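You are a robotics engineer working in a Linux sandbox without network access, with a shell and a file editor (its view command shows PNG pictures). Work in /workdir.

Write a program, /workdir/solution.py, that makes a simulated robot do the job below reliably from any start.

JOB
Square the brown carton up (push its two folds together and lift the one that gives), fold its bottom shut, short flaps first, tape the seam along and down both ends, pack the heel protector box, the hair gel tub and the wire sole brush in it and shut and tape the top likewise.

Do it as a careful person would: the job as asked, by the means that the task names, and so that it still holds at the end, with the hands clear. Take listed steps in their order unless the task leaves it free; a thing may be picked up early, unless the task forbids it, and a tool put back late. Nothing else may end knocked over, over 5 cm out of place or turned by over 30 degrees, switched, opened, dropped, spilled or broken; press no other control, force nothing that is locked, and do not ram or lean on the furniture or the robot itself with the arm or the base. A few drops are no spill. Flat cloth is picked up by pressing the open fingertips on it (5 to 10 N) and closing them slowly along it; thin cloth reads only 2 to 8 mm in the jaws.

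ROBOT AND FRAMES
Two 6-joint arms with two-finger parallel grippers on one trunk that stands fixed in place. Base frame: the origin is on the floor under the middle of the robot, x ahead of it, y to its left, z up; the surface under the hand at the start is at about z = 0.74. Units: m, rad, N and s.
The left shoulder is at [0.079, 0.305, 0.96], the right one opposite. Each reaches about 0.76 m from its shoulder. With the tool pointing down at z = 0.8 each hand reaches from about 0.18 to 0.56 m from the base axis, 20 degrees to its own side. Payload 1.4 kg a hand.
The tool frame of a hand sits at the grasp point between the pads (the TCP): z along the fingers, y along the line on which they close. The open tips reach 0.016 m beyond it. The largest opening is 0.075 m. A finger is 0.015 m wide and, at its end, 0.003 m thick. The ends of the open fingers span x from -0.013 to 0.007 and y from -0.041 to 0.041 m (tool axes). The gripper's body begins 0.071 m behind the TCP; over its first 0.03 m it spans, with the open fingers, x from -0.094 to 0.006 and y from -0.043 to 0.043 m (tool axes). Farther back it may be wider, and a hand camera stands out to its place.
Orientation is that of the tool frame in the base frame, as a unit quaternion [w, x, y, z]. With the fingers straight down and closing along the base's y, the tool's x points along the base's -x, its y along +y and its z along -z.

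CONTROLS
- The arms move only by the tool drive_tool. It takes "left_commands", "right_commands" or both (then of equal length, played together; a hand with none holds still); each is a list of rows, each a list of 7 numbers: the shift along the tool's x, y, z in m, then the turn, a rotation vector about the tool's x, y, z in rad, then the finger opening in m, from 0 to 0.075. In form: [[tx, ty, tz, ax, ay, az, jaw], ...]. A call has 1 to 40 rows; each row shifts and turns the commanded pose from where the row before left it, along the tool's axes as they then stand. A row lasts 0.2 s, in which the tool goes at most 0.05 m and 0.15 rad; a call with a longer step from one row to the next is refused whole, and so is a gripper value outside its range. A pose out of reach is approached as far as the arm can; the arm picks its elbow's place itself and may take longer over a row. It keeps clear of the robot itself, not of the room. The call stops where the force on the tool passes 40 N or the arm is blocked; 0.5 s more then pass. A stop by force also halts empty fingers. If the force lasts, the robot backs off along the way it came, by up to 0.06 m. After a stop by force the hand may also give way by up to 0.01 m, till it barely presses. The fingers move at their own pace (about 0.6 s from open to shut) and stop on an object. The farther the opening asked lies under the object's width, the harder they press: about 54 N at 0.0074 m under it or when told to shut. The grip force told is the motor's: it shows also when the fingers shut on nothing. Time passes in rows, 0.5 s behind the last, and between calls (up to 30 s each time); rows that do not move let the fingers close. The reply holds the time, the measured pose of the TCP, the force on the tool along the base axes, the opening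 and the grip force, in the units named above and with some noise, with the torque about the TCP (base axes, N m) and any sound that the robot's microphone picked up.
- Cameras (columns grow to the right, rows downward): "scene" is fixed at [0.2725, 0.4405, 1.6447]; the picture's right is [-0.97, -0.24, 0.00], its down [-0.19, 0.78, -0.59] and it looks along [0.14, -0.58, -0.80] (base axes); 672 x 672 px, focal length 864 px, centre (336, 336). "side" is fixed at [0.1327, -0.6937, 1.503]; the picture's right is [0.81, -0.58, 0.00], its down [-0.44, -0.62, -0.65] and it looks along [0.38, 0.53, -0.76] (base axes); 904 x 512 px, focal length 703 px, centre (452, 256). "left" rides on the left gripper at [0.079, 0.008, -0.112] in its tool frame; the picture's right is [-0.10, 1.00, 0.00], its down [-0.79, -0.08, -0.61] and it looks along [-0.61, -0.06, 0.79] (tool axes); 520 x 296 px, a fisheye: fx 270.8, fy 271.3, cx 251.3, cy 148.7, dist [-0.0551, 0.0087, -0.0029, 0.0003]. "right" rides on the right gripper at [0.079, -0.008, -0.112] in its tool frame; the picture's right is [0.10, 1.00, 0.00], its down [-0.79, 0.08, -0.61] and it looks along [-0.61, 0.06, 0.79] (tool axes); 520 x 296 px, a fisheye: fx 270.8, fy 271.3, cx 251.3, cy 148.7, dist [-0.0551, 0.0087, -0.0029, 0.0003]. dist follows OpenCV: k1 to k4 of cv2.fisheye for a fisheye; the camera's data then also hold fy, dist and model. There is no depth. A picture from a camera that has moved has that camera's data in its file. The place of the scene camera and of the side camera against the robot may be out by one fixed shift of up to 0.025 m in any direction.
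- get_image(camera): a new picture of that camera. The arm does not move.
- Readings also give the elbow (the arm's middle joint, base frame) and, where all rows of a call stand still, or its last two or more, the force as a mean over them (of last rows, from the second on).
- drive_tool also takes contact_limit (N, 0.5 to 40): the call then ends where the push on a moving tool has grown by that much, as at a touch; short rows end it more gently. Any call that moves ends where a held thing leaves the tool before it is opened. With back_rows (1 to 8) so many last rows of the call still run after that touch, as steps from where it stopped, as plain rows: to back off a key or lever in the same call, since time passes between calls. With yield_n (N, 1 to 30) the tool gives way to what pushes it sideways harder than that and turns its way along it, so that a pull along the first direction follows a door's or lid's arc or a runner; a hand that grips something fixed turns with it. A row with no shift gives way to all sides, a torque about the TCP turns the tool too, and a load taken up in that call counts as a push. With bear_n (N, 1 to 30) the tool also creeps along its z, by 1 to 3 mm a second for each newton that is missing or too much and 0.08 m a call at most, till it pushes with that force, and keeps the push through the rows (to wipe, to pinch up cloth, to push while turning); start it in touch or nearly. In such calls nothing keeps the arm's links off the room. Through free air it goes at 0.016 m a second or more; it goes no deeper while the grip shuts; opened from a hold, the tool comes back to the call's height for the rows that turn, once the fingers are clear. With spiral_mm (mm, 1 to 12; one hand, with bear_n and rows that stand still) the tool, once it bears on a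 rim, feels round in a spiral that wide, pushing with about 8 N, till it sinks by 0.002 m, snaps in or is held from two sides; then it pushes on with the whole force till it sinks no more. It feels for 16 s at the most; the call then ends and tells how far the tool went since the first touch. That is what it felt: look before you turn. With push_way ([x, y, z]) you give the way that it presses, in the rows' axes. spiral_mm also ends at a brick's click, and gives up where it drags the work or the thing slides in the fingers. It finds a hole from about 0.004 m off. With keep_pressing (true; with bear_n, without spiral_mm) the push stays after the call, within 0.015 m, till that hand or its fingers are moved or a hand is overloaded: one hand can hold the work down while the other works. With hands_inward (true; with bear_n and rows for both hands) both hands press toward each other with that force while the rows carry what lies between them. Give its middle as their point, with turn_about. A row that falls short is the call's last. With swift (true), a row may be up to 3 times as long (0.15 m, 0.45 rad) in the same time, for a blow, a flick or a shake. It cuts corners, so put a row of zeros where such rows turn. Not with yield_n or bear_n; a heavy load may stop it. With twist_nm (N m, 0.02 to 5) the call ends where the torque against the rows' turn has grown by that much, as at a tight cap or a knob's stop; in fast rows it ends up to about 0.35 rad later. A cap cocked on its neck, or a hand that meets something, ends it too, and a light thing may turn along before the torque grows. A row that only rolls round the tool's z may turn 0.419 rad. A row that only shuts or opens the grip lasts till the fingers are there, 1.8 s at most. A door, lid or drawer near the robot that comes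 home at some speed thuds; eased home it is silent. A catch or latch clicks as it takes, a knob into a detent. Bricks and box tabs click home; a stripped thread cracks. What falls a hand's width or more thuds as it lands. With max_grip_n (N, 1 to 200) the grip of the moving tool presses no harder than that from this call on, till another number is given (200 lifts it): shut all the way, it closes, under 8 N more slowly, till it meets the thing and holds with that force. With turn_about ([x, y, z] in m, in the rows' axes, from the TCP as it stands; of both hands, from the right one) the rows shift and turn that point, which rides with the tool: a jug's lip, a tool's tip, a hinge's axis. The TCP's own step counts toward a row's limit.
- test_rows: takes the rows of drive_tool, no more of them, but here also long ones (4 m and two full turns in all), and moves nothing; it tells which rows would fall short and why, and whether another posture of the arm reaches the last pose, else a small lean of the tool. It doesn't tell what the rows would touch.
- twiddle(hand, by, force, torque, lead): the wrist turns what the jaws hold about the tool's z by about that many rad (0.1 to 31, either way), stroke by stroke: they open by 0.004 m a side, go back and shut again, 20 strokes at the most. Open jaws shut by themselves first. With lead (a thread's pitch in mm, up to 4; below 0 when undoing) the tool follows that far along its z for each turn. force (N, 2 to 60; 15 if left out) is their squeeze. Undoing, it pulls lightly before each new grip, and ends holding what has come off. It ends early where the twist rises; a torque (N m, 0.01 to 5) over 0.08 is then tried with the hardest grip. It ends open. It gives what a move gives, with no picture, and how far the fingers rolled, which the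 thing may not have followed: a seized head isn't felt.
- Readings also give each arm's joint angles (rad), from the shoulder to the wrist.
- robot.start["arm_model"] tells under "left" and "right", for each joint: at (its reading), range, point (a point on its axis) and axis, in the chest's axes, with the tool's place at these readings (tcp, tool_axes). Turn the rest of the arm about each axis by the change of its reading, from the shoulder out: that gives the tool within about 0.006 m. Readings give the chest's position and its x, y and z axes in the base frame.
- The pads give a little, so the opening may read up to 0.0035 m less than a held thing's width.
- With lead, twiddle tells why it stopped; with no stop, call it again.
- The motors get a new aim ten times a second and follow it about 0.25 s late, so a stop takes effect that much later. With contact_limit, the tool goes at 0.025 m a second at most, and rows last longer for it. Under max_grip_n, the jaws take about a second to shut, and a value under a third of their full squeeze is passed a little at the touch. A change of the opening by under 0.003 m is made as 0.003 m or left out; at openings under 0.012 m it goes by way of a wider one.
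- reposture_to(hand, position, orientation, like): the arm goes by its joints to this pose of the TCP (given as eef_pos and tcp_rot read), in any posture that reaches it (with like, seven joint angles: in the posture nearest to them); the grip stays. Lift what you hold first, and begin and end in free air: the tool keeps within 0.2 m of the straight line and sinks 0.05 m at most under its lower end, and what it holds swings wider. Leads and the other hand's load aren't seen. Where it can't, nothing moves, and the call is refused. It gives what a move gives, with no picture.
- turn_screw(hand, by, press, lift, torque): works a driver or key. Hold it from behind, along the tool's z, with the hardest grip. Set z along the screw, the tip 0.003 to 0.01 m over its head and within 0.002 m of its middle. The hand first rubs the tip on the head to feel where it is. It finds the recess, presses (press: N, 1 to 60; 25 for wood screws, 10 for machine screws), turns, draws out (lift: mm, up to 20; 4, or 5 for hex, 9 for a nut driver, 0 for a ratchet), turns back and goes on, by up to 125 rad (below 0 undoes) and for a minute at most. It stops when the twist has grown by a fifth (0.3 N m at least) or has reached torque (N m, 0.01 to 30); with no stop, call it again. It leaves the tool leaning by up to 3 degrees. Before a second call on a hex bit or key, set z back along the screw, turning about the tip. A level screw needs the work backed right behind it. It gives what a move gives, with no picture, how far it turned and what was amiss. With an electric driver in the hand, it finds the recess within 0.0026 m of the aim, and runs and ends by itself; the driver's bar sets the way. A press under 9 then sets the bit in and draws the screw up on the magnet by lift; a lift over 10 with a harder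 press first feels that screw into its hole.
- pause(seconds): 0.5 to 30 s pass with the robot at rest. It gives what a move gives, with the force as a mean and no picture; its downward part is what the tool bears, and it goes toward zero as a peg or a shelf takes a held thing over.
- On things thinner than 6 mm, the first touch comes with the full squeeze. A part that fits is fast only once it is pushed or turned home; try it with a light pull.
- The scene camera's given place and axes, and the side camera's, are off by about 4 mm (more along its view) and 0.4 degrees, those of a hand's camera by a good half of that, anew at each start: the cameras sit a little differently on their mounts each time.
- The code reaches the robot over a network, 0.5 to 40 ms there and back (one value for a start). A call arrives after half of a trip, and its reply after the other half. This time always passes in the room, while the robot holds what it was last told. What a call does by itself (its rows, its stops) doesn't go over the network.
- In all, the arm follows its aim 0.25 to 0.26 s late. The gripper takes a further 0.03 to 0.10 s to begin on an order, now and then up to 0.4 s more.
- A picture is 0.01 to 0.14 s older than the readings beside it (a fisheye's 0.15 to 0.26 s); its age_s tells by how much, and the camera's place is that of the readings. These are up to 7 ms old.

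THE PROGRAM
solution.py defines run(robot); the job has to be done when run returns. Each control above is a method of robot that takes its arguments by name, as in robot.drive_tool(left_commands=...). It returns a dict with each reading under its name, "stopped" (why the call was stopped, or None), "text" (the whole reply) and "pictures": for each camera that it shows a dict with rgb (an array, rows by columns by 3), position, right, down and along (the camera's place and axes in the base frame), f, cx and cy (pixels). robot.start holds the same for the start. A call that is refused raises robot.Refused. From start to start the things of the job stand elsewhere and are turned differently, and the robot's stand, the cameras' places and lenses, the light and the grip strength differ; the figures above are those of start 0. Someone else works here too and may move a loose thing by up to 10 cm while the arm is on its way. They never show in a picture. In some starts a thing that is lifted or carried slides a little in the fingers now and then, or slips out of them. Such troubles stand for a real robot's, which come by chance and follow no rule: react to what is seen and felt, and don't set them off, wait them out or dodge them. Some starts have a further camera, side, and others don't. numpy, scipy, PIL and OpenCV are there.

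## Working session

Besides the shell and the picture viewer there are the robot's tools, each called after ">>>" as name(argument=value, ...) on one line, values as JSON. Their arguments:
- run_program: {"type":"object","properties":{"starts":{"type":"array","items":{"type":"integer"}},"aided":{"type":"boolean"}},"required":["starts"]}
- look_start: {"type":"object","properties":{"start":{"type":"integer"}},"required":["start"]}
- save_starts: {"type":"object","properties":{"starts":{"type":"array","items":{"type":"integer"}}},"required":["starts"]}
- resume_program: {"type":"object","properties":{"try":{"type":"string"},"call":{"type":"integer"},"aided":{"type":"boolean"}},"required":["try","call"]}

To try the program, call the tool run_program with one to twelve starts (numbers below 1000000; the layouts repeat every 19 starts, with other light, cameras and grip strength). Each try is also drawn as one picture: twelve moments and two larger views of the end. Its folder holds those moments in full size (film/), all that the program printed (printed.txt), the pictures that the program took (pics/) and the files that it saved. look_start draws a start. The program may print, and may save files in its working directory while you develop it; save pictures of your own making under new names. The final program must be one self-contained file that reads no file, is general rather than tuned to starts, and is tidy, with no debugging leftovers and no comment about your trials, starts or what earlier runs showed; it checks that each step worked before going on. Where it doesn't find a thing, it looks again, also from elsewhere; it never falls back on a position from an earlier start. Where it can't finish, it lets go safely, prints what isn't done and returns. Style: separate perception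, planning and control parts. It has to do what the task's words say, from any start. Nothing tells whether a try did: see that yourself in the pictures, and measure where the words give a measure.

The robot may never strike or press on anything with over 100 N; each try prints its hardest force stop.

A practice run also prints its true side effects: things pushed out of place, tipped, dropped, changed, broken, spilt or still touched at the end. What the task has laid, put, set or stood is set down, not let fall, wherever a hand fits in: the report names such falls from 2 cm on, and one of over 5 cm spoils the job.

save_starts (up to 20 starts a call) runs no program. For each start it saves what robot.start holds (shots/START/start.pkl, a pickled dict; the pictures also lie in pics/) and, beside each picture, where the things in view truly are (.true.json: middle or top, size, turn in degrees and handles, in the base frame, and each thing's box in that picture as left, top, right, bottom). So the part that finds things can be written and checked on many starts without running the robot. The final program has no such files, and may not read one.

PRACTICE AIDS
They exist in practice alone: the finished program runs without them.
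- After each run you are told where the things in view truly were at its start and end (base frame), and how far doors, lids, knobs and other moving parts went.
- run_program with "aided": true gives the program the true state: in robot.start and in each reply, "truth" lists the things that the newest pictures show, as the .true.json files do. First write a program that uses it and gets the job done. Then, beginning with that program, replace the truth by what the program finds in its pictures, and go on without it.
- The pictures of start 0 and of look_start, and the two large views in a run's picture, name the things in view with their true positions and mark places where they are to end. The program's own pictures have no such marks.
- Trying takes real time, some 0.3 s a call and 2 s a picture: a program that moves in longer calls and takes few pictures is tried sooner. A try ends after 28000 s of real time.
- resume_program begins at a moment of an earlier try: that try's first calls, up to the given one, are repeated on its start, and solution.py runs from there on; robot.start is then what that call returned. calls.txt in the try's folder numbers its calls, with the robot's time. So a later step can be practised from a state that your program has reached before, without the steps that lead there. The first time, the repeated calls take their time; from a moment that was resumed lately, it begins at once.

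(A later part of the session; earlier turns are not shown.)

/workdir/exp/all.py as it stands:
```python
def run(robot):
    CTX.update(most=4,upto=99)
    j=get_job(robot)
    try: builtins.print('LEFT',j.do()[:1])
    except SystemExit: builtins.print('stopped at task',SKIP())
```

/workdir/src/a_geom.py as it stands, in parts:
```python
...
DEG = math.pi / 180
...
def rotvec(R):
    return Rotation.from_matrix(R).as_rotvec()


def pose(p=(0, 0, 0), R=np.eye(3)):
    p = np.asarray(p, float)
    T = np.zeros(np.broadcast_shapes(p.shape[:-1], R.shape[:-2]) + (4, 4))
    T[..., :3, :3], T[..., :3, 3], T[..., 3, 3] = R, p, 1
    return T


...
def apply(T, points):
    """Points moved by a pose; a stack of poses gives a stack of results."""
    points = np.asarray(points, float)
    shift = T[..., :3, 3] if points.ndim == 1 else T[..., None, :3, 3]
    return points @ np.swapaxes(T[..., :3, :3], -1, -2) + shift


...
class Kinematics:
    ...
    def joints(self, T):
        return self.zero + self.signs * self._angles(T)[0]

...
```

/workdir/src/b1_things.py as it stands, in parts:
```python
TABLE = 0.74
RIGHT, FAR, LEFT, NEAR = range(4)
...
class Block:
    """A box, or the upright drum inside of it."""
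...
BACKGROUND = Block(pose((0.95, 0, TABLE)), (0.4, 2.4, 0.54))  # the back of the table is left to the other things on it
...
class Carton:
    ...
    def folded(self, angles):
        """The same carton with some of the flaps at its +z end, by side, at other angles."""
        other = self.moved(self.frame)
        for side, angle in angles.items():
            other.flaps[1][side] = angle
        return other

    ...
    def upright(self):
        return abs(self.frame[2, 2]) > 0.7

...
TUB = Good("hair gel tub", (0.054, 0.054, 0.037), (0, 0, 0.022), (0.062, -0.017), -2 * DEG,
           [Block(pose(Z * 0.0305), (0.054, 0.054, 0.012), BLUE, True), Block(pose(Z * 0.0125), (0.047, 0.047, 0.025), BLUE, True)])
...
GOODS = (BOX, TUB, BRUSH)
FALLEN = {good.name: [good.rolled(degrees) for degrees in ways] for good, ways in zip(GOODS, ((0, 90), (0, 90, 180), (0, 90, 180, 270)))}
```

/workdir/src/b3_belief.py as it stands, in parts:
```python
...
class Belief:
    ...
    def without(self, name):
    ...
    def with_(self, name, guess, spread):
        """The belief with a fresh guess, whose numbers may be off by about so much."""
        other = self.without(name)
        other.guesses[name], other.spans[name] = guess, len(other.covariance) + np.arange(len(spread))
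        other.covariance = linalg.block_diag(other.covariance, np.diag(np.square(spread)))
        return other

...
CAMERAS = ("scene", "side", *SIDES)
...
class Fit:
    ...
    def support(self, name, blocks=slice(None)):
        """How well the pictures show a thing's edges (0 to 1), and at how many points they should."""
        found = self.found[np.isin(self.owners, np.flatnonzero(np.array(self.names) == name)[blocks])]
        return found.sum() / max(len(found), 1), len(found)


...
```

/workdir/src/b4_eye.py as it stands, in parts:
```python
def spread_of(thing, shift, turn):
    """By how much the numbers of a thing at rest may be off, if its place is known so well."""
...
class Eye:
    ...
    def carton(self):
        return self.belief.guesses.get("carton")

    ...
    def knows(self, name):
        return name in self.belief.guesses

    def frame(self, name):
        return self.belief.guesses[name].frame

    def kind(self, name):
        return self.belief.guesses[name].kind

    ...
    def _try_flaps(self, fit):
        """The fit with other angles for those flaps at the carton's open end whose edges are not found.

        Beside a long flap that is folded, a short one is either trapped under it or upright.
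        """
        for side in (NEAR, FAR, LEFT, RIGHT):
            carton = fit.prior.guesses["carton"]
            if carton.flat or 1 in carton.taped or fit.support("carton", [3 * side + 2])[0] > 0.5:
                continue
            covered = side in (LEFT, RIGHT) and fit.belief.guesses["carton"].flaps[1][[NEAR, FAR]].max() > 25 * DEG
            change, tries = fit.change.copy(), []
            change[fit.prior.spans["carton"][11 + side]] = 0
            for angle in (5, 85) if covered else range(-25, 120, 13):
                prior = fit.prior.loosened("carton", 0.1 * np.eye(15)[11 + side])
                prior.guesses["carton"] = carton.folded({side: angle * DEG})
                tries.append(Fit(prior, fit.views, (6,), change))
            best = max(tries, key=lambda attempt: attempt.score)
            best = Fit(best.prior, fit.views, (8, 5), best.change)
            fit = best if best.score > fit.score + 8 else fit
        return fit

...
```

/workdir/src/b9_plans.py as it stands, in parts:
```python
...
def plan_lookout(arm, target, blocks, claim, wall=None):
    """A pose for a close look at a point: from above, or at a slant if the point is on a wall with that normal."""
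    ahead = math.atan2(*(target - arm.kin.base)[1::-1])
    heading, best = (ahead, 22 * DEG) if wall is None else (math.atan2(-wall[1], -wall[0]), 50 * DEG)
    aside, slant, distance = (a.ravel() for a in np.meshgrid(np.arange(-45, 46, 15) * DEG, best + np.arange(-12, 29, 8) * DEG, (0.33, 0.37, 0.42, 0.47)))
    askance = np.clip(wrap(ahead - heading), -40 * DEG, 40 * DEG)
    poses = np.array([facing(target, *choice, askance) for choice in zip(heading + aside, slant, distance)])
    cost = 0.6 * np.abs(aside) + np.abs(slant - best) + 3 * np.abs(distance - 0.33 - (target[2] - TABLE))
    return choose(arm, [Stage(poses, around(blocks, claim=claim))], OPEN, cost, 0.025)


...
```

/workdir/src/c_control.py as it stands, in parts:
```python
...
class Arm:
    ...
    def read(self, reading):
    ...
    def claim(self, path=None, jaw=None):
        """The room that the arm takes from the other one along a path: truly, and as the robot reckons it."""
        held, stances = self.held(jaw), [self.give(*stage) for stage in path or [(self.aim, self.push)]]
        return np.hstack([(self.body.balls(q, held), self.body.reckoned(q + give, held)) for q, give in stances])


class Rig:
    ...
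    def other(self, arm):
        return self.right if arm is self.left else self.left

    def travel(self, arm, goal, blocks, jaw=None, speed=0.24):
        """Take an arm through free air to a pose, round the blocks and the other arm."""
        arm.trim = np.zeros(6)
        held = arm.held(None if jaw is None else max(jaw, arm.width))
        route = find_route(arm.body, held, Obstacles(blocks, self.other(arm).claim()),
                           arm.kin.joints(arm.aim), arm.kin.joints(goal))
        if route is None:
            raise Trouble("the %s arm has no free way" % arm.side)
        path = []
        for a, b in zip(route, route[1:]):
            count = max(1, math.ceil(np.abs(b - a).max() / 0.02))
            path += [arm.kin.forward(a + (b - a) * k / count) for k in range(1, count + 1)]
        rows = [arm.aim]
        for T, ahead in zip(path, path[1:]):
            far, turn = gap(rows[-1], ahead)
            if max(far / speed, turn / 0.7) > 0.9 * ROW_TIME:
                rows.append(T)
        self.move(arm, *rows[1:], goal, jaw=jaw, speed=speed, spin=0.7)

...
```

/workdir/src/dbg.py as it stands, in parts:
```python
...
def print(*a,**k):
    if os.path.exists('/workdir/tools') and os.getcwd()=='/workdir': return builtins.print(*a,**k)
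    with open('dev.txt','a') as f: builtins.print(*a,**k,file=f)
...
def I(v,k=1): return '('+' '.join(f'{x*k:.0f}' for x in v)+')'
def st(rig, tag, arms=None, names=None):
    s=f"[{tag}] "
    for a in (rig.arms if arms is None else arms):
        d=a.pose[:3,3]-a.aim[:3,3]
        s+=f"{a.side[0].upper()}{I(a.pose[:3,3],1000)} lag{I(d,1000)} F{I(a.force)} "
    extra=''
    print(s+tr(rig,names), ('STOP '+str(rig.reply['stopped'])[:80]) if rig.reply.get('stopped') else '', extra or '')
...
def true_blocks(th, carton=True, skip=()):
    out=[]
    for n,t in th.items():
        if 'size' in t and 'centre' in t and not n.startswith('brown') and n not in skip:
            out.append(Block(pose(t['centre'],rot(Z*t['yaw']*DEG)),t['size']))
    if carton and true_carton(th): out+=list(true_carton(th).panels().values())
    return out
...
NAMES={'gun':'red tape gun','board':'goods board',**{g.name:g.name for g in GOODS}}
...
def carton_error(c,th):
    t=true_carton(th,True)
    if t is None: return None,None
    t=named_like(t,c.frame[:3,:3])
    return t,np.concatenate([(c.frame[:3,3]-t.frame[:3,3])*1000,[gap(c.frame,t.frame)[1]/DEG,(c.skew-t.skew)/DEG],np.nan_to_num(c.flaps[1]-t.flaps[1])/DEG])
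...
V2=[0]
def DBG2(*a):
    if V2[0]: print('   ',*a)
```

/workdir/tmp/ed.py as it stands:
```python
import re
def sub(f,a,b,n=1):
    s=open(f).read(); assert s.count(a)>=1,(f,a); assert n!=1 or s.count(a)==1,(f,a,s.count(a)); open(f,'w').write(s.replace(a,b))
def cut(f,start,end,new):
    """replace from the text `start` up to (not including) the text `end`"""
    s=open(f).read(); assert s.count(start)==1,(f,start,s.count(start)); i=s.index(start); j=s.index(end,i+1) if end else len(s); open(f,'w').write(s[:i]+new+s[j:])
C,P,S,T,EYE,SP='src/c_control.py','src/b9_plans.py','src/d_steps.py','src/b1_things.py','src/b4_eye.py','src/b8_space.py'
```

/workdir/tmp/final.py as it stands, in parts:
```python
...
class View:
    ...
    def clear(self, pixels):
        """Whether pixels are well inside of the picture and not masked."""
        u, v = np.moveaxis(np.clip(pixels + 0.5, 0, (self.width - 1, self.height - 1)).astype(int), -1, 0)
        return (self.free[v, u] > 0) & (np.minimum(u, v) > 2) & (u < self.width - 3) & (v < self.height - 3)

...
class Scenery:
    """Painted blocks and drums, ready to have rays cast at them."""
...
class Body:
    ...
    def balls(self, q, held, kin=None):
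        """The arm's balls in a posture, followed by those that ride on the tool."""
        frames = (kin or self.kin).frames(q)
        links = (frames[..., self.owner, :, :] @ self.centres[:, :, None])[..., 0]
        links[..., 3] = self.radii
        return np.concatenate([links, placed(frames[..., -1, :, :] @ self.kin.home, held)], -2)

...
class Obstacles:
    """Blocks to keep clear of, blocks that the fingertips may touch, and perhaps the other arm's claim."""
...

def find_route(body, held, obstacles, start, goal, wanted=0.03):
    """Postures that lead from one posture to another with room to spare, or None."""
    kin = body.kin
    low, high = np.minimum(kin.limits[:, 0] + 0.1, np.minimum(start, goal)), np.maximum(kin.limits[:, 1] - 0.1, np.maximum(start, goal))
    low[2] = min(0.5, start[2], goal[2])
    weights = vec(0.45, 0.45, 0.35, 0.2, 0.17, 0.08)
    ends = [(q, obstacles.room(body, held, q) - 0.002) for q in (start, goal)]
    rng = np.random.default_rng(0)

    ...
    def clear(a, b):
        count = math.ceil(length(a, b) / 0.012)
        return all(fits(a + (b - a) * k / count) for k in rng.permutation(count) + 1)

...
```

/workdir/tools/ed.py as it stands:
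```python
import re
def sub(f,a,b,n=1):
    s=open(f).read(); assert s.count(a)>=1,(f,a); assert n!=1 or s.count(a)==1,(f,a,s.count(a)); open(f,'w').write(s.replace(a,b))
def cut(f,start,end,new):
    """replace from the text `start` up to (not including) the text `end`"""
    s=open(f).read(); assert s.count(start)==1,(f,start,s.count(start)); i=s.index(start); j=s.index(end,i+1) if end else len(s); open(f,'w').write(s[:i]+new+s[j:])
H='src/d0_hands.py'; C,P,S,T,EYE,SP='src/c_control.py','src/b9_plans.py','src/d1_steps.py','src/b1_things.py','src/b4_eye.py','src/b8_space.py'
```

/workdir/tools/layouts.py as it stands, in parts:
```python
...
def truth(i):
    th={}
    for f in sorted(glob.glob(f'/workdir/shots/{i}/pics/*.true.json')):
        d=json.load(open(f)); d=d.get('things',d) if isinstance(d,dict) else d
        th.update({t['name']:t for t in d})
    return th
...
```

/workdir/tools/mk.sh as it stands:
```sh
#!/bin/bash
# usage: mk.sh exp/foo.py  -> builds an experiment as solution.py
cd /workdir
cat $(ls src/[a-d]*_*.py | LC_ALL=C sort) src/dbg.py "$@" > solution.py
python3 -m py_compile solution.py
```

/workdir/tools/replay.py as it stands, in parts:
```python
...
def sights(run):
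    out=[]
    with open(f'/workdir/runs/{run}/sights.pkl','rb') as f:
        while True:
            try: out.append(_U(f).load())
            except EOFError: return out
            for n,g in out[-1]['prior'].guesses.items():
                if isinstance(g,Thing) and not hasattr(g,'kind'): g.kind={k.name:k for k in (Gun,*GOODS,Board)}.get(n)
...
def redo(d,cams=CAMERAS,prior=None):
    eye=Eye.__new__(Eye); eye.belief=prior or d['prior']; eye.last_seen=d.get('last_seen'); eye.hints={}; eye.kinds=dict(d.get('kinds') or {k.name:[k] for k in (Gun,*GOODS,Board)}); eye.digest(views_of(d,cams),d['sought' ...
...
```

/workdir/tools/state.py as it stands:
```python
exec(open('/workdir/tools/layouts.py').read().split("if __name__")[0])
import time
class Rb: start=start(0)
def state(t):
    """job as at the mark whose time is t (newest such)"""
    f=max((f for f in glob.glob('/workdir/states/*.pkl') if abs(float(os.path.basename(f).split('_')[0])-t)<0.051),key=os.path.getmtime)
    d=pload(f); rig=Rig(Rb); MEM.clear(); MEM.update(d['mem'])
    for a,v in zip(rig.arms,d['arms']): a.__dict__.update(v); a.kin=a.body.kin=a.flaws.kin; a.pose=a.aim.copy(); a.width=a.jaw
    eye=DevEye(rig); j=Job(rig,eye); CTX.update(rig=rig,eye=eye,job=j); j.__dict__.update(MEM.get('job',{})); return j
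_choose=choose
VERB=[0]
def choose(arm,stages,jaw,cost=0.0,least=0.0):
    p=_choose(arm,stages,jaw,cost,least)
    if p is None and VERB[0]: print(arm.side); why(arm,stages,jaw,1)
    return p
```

```bash
cd /workdir; python3 - <<'EOF'
exec(open('/workdir/tools/ed.py').read())
sub(EYE,'''            fit = best if best.score > fit.score + 8 else fit
''','''            DBG2('flap', side, round(fit.belief.guesses["carton"].flaps[1][side] / DEG), np.round(fit.support("carton", [3 * side + 2]), 2), '>', round(best.belief.guesses["carton"].flaps[1][side] / DEG), np.round(best.support("carton", [3 * side + 2]), 2), round(best.score - fit.score))
            fit = best if best.score > fit.score + 8 else fit
''')
EOF
cat > /tmp/x.py <<'EOF'
exec(open('/workdir/tools/replay.py').read().split("if __name__")[0])
V2[0]=1
for run,ts in (('097_start0',[303]),('097_start20',[300]),('096_start7',[332,784,875]),('097_start23',[201,834,839])):
    for d in sights(run):
        if min(abs(d['t']-t) for t in ts)>0.6: continue
        p=d['prior']
        for k in p.spans['carton'][11:]:
            if p.covariance[k,k]>0.25**2: p.covariance[k,k]=0.12**2
        print(run,round(d['t']),I(p.guesses['carton'].flaps[1]/DEG)); eye=redo(d); print('  ->',I(eye.carton.flaps[1]/DEG),np.round(eye.fit.support('carton'),2))
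EOF
python3 /tmp/x.py | cut -c1-170
```

```text
097_start0 303 (90 90 90 90)
    flap 3 94 [ 0.27 90.  ] > 57 [  0.36 172.  ] 13
    flap 1 93 [  0.37 124.  ] > 92 [  0.39 143.  ] 0
    flap 2 84 [  0.45 159.  ] > 84 [  0.43 166.  ] -1
    flap 0 82 [ 0.38 88.  ] > 81 [ 0.33 79.  ] -8
  -> (82 93 84 57) [   0.47 1141.  ]
097_start20 300 (90 90 90 90)
    flap 3 95 [  0.3 139. ] > 37 [  0.51 233.  ] 42
    flap 1 94 [  0.39 136.  ] > 94 [  0.39 131.  ] -8
    flap 2 88 [  0.45 145.  ] > 87 [  0.45 138.  ] -4
    flap 0 99 [  0.33 102.  ] > 4 [  0.3 149. ] -4
  -> (99 94 88 37) [   0.49 1163.  ]
096_start7 332 (92 91 83 92)
    flap 3 92 [  0.44 137.  ] > 95 [  0.39 113.  ] 7
    flap 1 92 [ 0.2 51. ] > 27 [ 0.32 92.  ] 15
    flap 2 83 [  0.44 160.  ] > 84 [  0.43 159.  ] 0
    flap 0 92 [ 0.37 34.  ] > 81 [ 0.32 56.  ] -4
  -> (92 27 83 92) [  0.47 843.  ]
096_start7 784 (17 -2 89 0)
    flap 2 90 [ 0.4 64. ] > 144 [ 0.55 58.  ] 27
  -> (17 -2 144 -1) [  0.66 726.  ]
096_start7 875 (90 90 90 90)
    flap 3 94 [  0.37 128.  ] > 82 [  0.4 185. ] 20
    flap 1 95 [ 0.42 58.  ] > 82 [ 0.28 98.  ] -40
    flap 2 88 [ 0.37 99.  ] > 88 [  0.37 107.  ] -4
    flap 0 92 [ 0.35 28.  ] > 85 [ 0.34 40.  ] -11
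  -> (92 95 88 82) [  0.44 719.  ]
097_start23 201 (-0 1 0 -1)
    flap 3 4 [ 0.1 40. ] > 48 [ 0.3 28. ] -1
    flap 1 7 [  0.26 126.  ] > 11 [  0.28 118.  ] 7
    flap 2 -6 [ 0.22 77.  ] > 76 [ 0.28 37.  ] 15
    flap 0 -2 [ 0.15 73.  ] > 44 [ 0.41 51.  ] 23
    seek carton [(np.float32(0.36), 145, [0.11, 979.0]), (np.float32(0.36), 147, [0.12, 964.0]), (np.float32(0.35), 157, [0.13, 962.0]), (np.float32(0.35), 167, [0.15, 97
    seek carton [(np.float32(0.38), 212, [0.12, 997.0]), (np.float32(0.38), 209, [0.12, 997.0]), (np.float32(0.37), 147, [0.1, 1126.0]), (np.float32(0.36), 139, [0.1, 116
  -> (44 8 79 -4) [  0.23 919.  ]
097_start23 834 (16 -2 86 0)
    flap 2 86 [  0.49 139.  ] > 123 [  0.46 136.  ] 15
  -> (16 -2 123 0) [   0.62 1067.  ]
097_start23 839 (16 -2 123 0)
    flap 2 132 [  0.47 143.  ] > 124 [  0.44 143.  ] 8
  -> (16 -2 132 0) [   0.61 1167.  ]
```

```bash
cd /workdir; python3 - <<'EOF'
exec(open('/workdir/tools/ed.py').read())
sub(EYE,'range(-25, 120, 13):','range(-21, 100, 13):')
sub(EYE,'''            fit = best if best.score > fit.score + 8 else fit
''','''            fit = best if best.score > fit.score + 10 and best.support("carton", [3 * side + 2])[0] > 0.53 else fit
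''')
EOF
cat > tools/flaps2.py <<'EOF'
"""are wrong expectations about a flap put right? flaps2.py RUN..."""
exec(open('/workdir/tools/replay.py').read().split("if __name__")[0])
LOG=[]
def DBG2(*a):
    if a[0]=='flap': LOG.append(a)
for run in sys.argv[1:]:
    for d in sights(run):
        p=d['prior']; st=d['step']
        if 'carton' not in p.guesses or p.guesses['carton'].flat or 1 in p.guesses['carton'].taped or not p.guesses['carton'].upright: continue
        T=carton_error(p.guesses['carton'],d['truth'])[0]
        if T is None: continue
        if p.covariance[p.spans['carton'][11],p.spans['carton'][11]]<0.07**2: continue
        a=T.flaps[1]/DEG; c=p.guesses['carton']
        if 'crease_left_flap' in st and st[0]=='view': wrong=[{LEFT:15}]
        elif 'fold_right_flap' in st and st[0]=='view': wrong=[{RIGHT:10},{NEAR:0}]
        elif 'fold_long_flap' in st and st[0]=='view': wrong=[{FAR:0}]
        elif 'clamp' in st and st[0]=='glance': wrong=[{FAR:38,NEAR:38}]
        elif 'carry' in st and st[0]=='view' and a.max()<10: wrong=[{LEFT:85},{NEAR:38,RIGHT:85}]
        else: continue
        if 'fold_long_flap' in st and st[0]=='view': wrong.append(dict.fromkeys(range(4),90))
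        for w in wrong:
            e=c.folded({k:v*DEG for k,v in w.items()}); LOG.clear()
            eye=redo(d,[x for x in CAMERAS if x!='side'],p.with_('carton',e,spread_of(e,0.015,0.12))); err=carton_error(eye.carton,d['truth'])[1][5:]
            print(run[4:],round(d['t']),'exp',I(e.flaps[1]/DEG),'true',I(a),'OK' if np.abs(err).max()<10 else 'ERR'+I(err),' '.join(f"{x[1]}:{x[3][0]:.2f}>{x[5]},{x[6][0]:.2f},{x[7]}" for x in LOG if x[1] in w),flush=True)
EOF
(python3 tools/flaps2.py 097_start21 097_start23 > tmp/f1.txt 2>&1 &); python3 tools/flaps2.py 097_start0 097_start20; sleep 15; cat tmp/f1.txt
```

```text
start0 148 exp (-1 -0 85 2) true (-0 2 0 0) OK 2:0.43>-1,0.70,22
start0 148 exp (85 -0 0 38) true (-0 2 0 0) OK 3:0.36>0,0.69,45 0:0.47>-1,0.69,24
start0 206 exp (15 1 15 0) true (18 1 88 0) ERR(-1 -0 -72 -1) 2:0.32>50,0.48,27
start0 245 exp (10 1 89 38) true (84 1 86 37) ERR(-66 -0 0 -1) 0:0.16>82,0.50,42
start0 245 exp (85 1 89 0) true (84 1 86 37) OK 3:0.15>36,0.64,87
start0 268 exp (83 0 89 37) true (84 37 85 32) OK 1:0.24>36,0.57,86
start0 268 exp (90 90 90 90) true (84 37 85 32) OK 3:0.31>29,0.59,66 1:0.30>37,0.58,66 2:0.41>85,0.44,20 0:0.48>83,0.47,15
start0 303 exp (90 38 90 38) true (90 90 90 90) ERR(-8 -38 -2 -43) 3:0.26>58,0.28,-6 1:0.34>45,0.30,-4
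start0 485 exp (-0 -0 85 2) true (-0 1 0 1) OK 2:0.47>0,0.75,49
start0 485 exp (85 -0 -0 38) true (-0 1 0 1) OK 3:0.43>1,0.71,68 0:0.31>-1,0.66,26
start20 144 exp (-0 -1 85 4) true (-0 1 0 0) ERR(3 1 83 1) 2:0.29>4,0.52,15
start20 144 exp (85 -1 1 38) true (-0 1 0 0) OK 3:0.26>1,0.66,62 0:0.17>-3,0.58,83
start20 199 exp (15 -0 15 0) true (17 1 83 0) ERR(0 -1 -66 0) 2:0.30>81,0.52,42
start20 240 exp (10 0 80 38) true (86 -0 84 37) ERR(-81 -2 -2 -0) 0:0.29>83,0.40,52
start20 240 exp (85 0 80 0) true (86 -0 84 37) OK 3:0.12>36,0.70,240
start20 263 exp (74 0 82 36) true (85 37 85 33) OK 1:0.09>37,0.66,131
start20 263 exp (90 90 90 90) true (85 37 85 33) OK 3:0.42>33,0.67,106 1:0.41>37,0.66,74 2:0.41>83,0.39,-4 0:0.32>81,0.29,0
start20 300 exp (90 38 90 38) true (90 90 90 90) ERR(-8 -60 -3 -51) 1:0.31>92,0.35,15
start20 473 exp (-0 0 85 4) true (-0 1 0 1) OK 2:0.39>1,0.64,46
start20 473 exp (85 0 1 38) true (-0 1 0 1) OK 3:0.32>2,0.71,92 0:0.34>-1,0.66,81
start20 738 exp (15 -2 15 1) true (17 -1 84 0) OK 2:0.21>83,0.57,74
start20 779 exp (10 -3 81 38) true (85 -1 84 36) ERR(-78 -1 -1 -1) 0:0.28>83,0.42,20
start20 779 exp (85 -3 81 0) true (85 -1 84 36) OK 3:0.21>36,0.70,173
start20 804 exp (75 0 82 36) true (85 38 85 35) OK 1:0.05>38,0.60,112
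start20 804 exp (90 90 90 90) true (85 38 85 35) OK 3:0.36>34,0.61,109 1:0.39>38,0.63,81 2:0.42>84,0.43,-14 0:0.35>83,0.37,-9
start20 840 exp (90 38 90 38) true (90 89 90 89) ERR(-2 -59 -2 -50) 1:0.36>88,0.41,32
start21 150 exp (-1 -1 85 4) true (-0 -0 0 0) OK 2:0.32>0,0.66,33
start21 150 exp (85 -1 1 38) true (-0 -0 0 0) OK 3:0.18>-1,0.63,55 0:0.19>-1,0.57,25
start21 207 exp (15 -1 15 -0) true (18 -0 86 0) OK 2:0.29>85,0.56,43
start21 248 exp (10 -1 84 38) true (84 -0 85 36) ERR(-84 -1 -2 -1) 0:0.18>82,0.43,44
start21 248 exp (85 -1 84 0) true (84 -0 85 36) OK 3:0.36>35,0.68,112
start21 307 exp (10 0 82 38) true (83 -0 87 37) ERR(-89 -1 -1 -1) 0:0.14>82,0.44,32
start21 307 exp (85 0 82 0) true (83 -0 87 37) OK 3:0.34>36,0.66,138
start21 330 exp (85 0 83 36) true (84 37 85 31) OK 1:0.30>37,0.63,101
start21 330 exp (90 90 90 90) true (84 37 85 31) OK 3:0.35>29,0.66,112 1:0.25>38,0.65,97 2:0.39>84,0.39,1 0:0.39>83,0.39,1
start21 366 exp (90 38 90 38) true (90 90 90 90) ERR(-8 -39 -3 -29) 3:0.41>60,0.39,-2 1:0.40>87,0.44,6
start21 533 exp (-1 0 85 4) true (-0 1 0 0) OK 2:0.25>0,0.62,39
start21 533 exp (85 0 2 38) true (-0 1 0 0) OK 3:0.35>-1,0.66,90 0:0.26>-1,0.60,45
start23 292 exp (6 -1 85 1) true (-0 1 0 0) OK 2:0.29>1,0.74,41
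start23 292 exp (85 -1 4 38) true (-0 1 0 0) OK 3:0.24>-1,0.65,42 0:0.33>-2,0.66,30
start23 346 exp (15 1 15 1) true (18 1 83 0) OK 2:0.33>84,0.58,65
start23 386 exp (10 1 84 38) true (85 1 85 37) OK 0:0.25>84,0.58,38
start23 386 exp (85 1 84 0) true (85 1 85 37) OK 3:0.19>36,0.66,118
start23 409 exp (87 0 85 36) true (85 38 85 34) OK 
start23 409 exp (90 90 90 90) true (85 38 85 34) OK 3:0.31>33,0.63,96 1:0.24>37,0.67,89 2:0.47>86,0.48,1
start23 445 exp (90 38 90 38) true (90 90 90 90) ERR(-8 -38 -2 -49) 3:0.22>60,0.27,1 1:0.41>94,0.42,0
start23 630 exp (-0 1 85 4) true (-0 1 0 1) OK 2:0.40>1,0.66,32
start23 630 exp (85 1 1 38) true (-0 1 0 1) OK 3:0.33>0,0.71,60 0:0.27>0,0.62,44
start23 828 exp (15 -2 15 0) true (17 -1 86 0) OK 2:0.26>87,0.55,66
start23 870 exp (10 -2 124 38) true (85 -1 86 37) ERR(-1 -1 39 -0) 0:0.15>84,0.55,49
start23 870 exp (85 -2 124 0) true (85 -1 86 37) ERR(-1 -1 39 -0) 3:0.26>37,0.63,114
start23 893 exp (87 0 121 37) true (85 38 86 37) ERR(-1 -2 43 -0) 
start23 893 exp (90 90 90 90) true (85 38 86 37) OK 3:0.34>35,0.57,88 1:0.25>38,0.64,82 2:0.44>87,0.46,-2
start23 930 exp (90 38 90 38) true (90 88 90 88) ERR(1 -52 -1 -47) 3:0.22>102,0.28,5 1:0.26>54,0.36,-1
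```

```bash
cd /workdir; python3 - <<'EOF'
exec(open('/workdir/tools/ed.py').read())
sub(EYE,'''            fit = best if best.score > fit.score + 10 and best.support("carton", [3 * side + 2])[0] > 0.53 else fit
''','''            angle = best.belief.guesses["carton"].flaps[1][side] / DEG
            if best.score > fit.score + 10 and angle < 105 and best.support("carton", [3 * side + 2])[0] > np.interp(angle, (50, 75), (0.53, 0.38)):
                fit = best
''')
sub(EYE,'''either trapped under it or upright.
''','''either trapped under it or upright. A flap that is down shows less well.
''')
EOF
cat > /tmp/x.py <<'EOF'
exec(open('/workdir/tools/replay.py').read().split("if __name__")[0])
V2[0]=0
n=0
for d in sights('097_start0'):
    t=d['truth'].get(TUB.name)
    if TUB.name in d['sought'] and d['t']>500 and n<9:
        n+=1
        d['kinds']={k.name:[k] for k in (Gun,*GOODS,Board)}; d['kinds'][TUB.name]=FALLEN[TUB.name]; d['prior']=d['prior'].without(TUB.name)
        for cams in (CAMERAS,('left','right')):
            t0=time.time(); eye=redo(d,cams)
            print(round(d['t']),len(cams),t and (I(t['centre'],1000),t['yaw'],t.get('tilt')),(FALLEN[TUB.name].index(eye.kind(TUB.name)),I(apply(eye.frame(TUB.name),Z*eye.kind(TUB.name).size[2]/2),1000),I(rotvec(eye.frame(TUB.name)[:3,:3])/DEG),np.round(eye.fit.support(TUB.name),2)) if eye.knows(TUB.name) else None,round(time.time()-t0,1))
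EOF
python3 /tmp/x.py | cut -c1-170 & python3 tools/dry.py $(seq 0 8) 2>&1 | cut -c1-200; wait
```

```text
554 4 ('(514 75 766)', -67.0, 82) (1, '(513 74 765)', '(-3 -9 149)', array([  0.53, 116.  ])) 6.8
554 2 ('(514 75 766)', -67.0, 82) (1, '(511 72 769)', '(2 -1 -32)', array([ 0.36, 39.  ])) 3.4
557 4 ('(514 75 766)', -67.0, 82) (1, '(512 73 765)', '(-2 -5 149)', array([ 0.54, 82.  ])) 6.7
557 2 ('(514 75 766)', -67.0, 82) (1, '(510 75 768)', '(-2 -5 150)', array([ 0.55, 34.  ])) 3.4
586 4 ('(514 75 766)', -67.0, 82) (1, '(513 74 765)', '(-2 -7 149)', array([  0.53, 101.  ])) 5.9
586 2 ('(514 75 766)', -67.0, 82) (1, '(511 73 768)', '(-1 -5 149)', array([ 0.5, 46. ])) 3.2
589 4 ('(514 75 766)', -67.0, 82) (1, '(512 73 765)', '(-1 -5 149)', array([ 0.53, 83.  ])) 5.9
589 2 ('(514 75 766)', -67.0, 82) (1, '(511 74 768)', '(-1 -4 148)', array([ 0.51, 40.  ])) 3.8
592 4 ('(514 75 766)', -67.0, 82) (1, '(512 74 765)', '(-3 -8 150)', array([ 0.51, 95.  ])) 6.3
592 2 ('(514 75 766)', -67.0, 82) (1, '(510 70 764)', '(0 1 141)', array([ 0.39, 46.  ])) 3.1
600 4 ('(514 75 766)', -67.0, 82) (1, '(513 74 764)', '(-3 -9 150)', array([  0.56, 144.  ])) 6.8
600 2 ('(514 75 766)', -67.0, 82) (1, '(513 73 765)', '(-3 -8 149)', array([ 0.58, 68.  ])) 3.4
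608 4 ('(514 75 766)', -67.0, 82) (1, '(511 72 766)', '(0 1 147)', array([  0.46, 104.  ])) 7.1
608 2 ('(514 75 766)', -67.0, 82) None 3.7
615 4 ('(514 75 766)', -67.0, 82) (1, '(510 72 767)', '(1 4 146)', array([ 0.4, 69. ])) 6.4
615 2 ('(514 75 766)', -67.0, 82) (1, '(511 67 764)', '(1 4 140)', array([ 0.48, 25.  ])) 3.7
622 4 ('(514 75 766)', -67.0, 82) (1, '(513 74 765)', '(-3 -8 150)', array([  0.53, 120.  ])) 6.3
622 2 ('(514 75 766)', -67.0, 82) (1, '(510 74 767)', '(-1 -2 146)', array([ 0.46, 35.  ])) 2.7
0 (0 0 0) (0 0 0) [] 363 calls 610 s; cpu 30 {'d': np.float64(0.002), 'at': ['tape', 'put', 'travel']}
1 (0 0 0) (0 0 0) [relay heel][relay hair][relay wire][] 399 calls 679 s; cpu 38 
2 (0 0 0) (0 0 0) [relay heel][relay hair][relay wire][] 399 calls 678 s; cpu 30 
3 (0 0 0) (0 0 0) [relay heel][] 375 calls 635 s; cpu 22 
4 (0 0 0) (0 0 0) [relay heel][] 383 calls 653 s; cpu 23 
5 (0 0 0) (0 0 0) [relay wire][] 375 calls 632 s; cpu 26 {'d': np.float64(-0.037), 'at': ['tape', 'put', 'travel']}
6 (0 0 0) (0 0 0) [relay heel][] 375 calls 632 s; cpu 20 
7 (0 0 0) (0 0 0) [relay heel][relay wire][] 387 calls 651 s; cpu 21 
8 (0 0 0) (0 0 0) [relay heel][relay hair][relay wire][] 399 calls 670 s; cpu 24 
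```

```bash
cd /workdir; python3 - <<'EOF'
exec(open('/workdir/tools/state.py').read())
for i in range(19):
    th=truth(i); out=[]
    for n,t in th.items():
        if n in NAMES.values() or 'carton' in n or 'size' not in t: continue
        b=true_blocks({n:t},False)
        if not b: continue
        c=apply(b[0].frame,Scenery.CORNERS*b[0].half)
        if c[:,0].min()<0.76: k=c[:,0].argmin(); out.append(f"{n[:14]} x{c[k,0]:.2f} y{c[k,1]:.2f} top{c[:,2].max():.2f}")
    print(i,'; '.join(out))
EOF
```

```text
0 
1 
2 
3 
4 
5 
6 
7 
8 
9 
10 
11 
12 
13 
14 
15 
16 
17 
18 
```

```bash
cd /workdir; sed -n 140,146p src/dbg.py | cut -c1-220; python3 - <<'EOF'
exec(open('/workdir/tools/state.py').read())
for i in range(19):
    th=truth(i); out=[]
    for b in true_blocks(th,False,NAMES.values()):
        c=apply(b.frame,Scenery.CORNERS*b.half)
        if c[:,0].min()<0.76: k=c[:,0].argmin(); out.append(f"x{c[k,0]:.2f} y{c[:,1].min():.2f}..{c[:,1].max():.2f} top{c[:,2].max():.2f}")
    print(i,'; '.join(out))
print([ (n,t.get('size')) for n,t in truth(5).items() if 'carton' not in n])
EOF
```

```text
def true_blocks(th, carton=True, skip=()):
    out=[]
    for n,t in th.items():
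        if 'size' in t and 'centre' in t and not n.startswith('brown') and n not in skip:
            out.append(Block(pose(t['centre'],rot(Z*t['yaw']*DEG)),t['size']))
    if carton and true_carton(th): out+=list(true_carton(th).panels().values())
    return out
0 x0.63 y-0.55..-0.09 top1.01
1 
2 
3 
4 
5 x0.59 y-0.37..0.08 top1.01
6 
7 
8 
9 
10 
11 
12 
13 
14 
15 
16 
17 x0.62 y-0.39..0.06 top1.01
18 
[('heel protector box', [0.075, 0.05, 0.032]), ('hair gel tub', [0.054, 0.054, 0.037]), ('wire sole brush', [0.14, 0.03, 0.026]), ('red tape gun', [0.307, 0.125, 0.058]), ('goods board', [0.17, 0.22, 0.008])]
```

```bash
cd /workdir; python3 - <<'EOF'
exec(open('/workdir/tools/ed.py').read())
sub(SP,'def find_route(','''def background(balls):
    """The back of the table, where other things may stand, brought as near as some balls leave room for."""
    low = balls[balls[..., 2] - balls[..., 3] < TABLE + BACKGROUND.half[2] + 0.03]
    front = max([0.57, *(low[:, 0] + low[:, 3])]) + 0.03
    return Block(pose((front + BACKGROUND.half[0], 0, TABLE)), 2 * BACKGROUND.half)


def find_route(''')
cut(C,'        route = find_route(arm.body','        if route is None','''        ends, claim = arm.kin.joints(np.array([arm.aim, goal])), self.other(arm).claim()
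        route = (find_route(arm.body, held, Obstacles([*blocks, background(arm.body.balls(ends, held))], claim), *ends)
                 or find_route(arm.body, held, Obstacles(blocks, claim), *ends))
''')
EOF
(python3 tools/dry.py 0 5 9 10 11 12 13 > tmp/d1.txt 2>&1 &) ; python3 tools/dry.py 14 15 16 17 18 21 24 2>&1 | cut -c1-200; sleep 10; cut -c1-200 tmp/d1.txt
```

```text
14 (0 0 0) (0 0 0) [relay heel][relay wire][] 387 calls 659 s; cpu 28 
15 (0 0 0) (0 0 0) [relay heel][relay wire][] 387 calls 662 s; cpu 26 
16 (0 0 0) (0 0 0) [relay heel][relay hair][relay wire][] 399 calls 672 s; cpu 28 
17 (0 0 0) (0 0 0) [relay heel][relay hair][relay wire][] 399 calls 683 s; cpu 29 {'d': np.float64(0.013), 'at': ['shut', 'tape', 'draw_gun']}
18 (0 0 0) (0 0 0) [relay heel][] 375 calls 637 s; cpu 22 
21 (5 -0 -2) (-3 0 -0) [relay heel][relay hair][relay wire][] 399 calls 682 s; cpu 26 
24 (-1 -1 -1) (-6 2 1) [relay wire][] 375 calls 638 s; cpu 24 {'d': np.float64(-0.009), 'at': ['view', 'park', 'travel']}
0 (0 0 0) (0 0 0) [] 363 calls 615 s; cpu 26 {'d': np.float64(0.012), 'at': ['tape', 'approach', 'travel']}
5 (0 0 0) (0 0 0) [relay wire][] 375 calls 638 s; cpu 26 {'d': np.float64(-0.009), 'at': ['view', 'park', 'travel']}
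9 (0 0 0) (0 0 0) [relay heel][relay wire][] 387 calls 655 s; cpu 25 
10 (0 0 0) (0 0 0) [relay heel][relay wire][] 387 calls 666 s; cpu 23 
11 (0 0 0) (0 0 0) [relay heel][] 375 calls 642 s; cpu 23 
12 (0 0 0) (0 0 0) [relay heel][] 375 calls 631 s; cpu 24 
13 (0 0 0) (0 0 0) [relay wire][] 375 calls 638 s; cpu 24 
```

```bash
cd /workdir; python3 - <<'EOF'
exec(open('/workdir/tools/ed.py').read())
sub(P,'''3 * np.abs(distance - 0.33 - (target[2] - TABLE))
''','''3 * np.abs(distance - 0.33 - (target[2] - TABLE))
    cost += 5 * np.maximum(poses[:, 0, 3] - 0.52, 0)
''')
EOF
cat tools/brief.sh; tools/mk.sh exp/all.py
```

```text
#!/bin/bash
# brief.sh RUN... : the notable lines of dev.txt
for r in "$@"; do echo "== $r"; grep -vE '^(<t[0-9. c]*> )?(\[(both|sheared|square|turned|braced|slid|clamp|carried|tipped|nudged)\]|felt|took gun|place|clasp|carry|slide to)' /workdir/runs/$r/dev.txt | sed -E 's/Done: .*//; s/ c\([0-9 -]*\) yaw-?[0-9]* +(z\([^)]*\) )?/ /; s/np.float[0-9]*//g' | cut -c1-170 | tr '\n' '|' | sed 's/  */ /g'; echo; done
```

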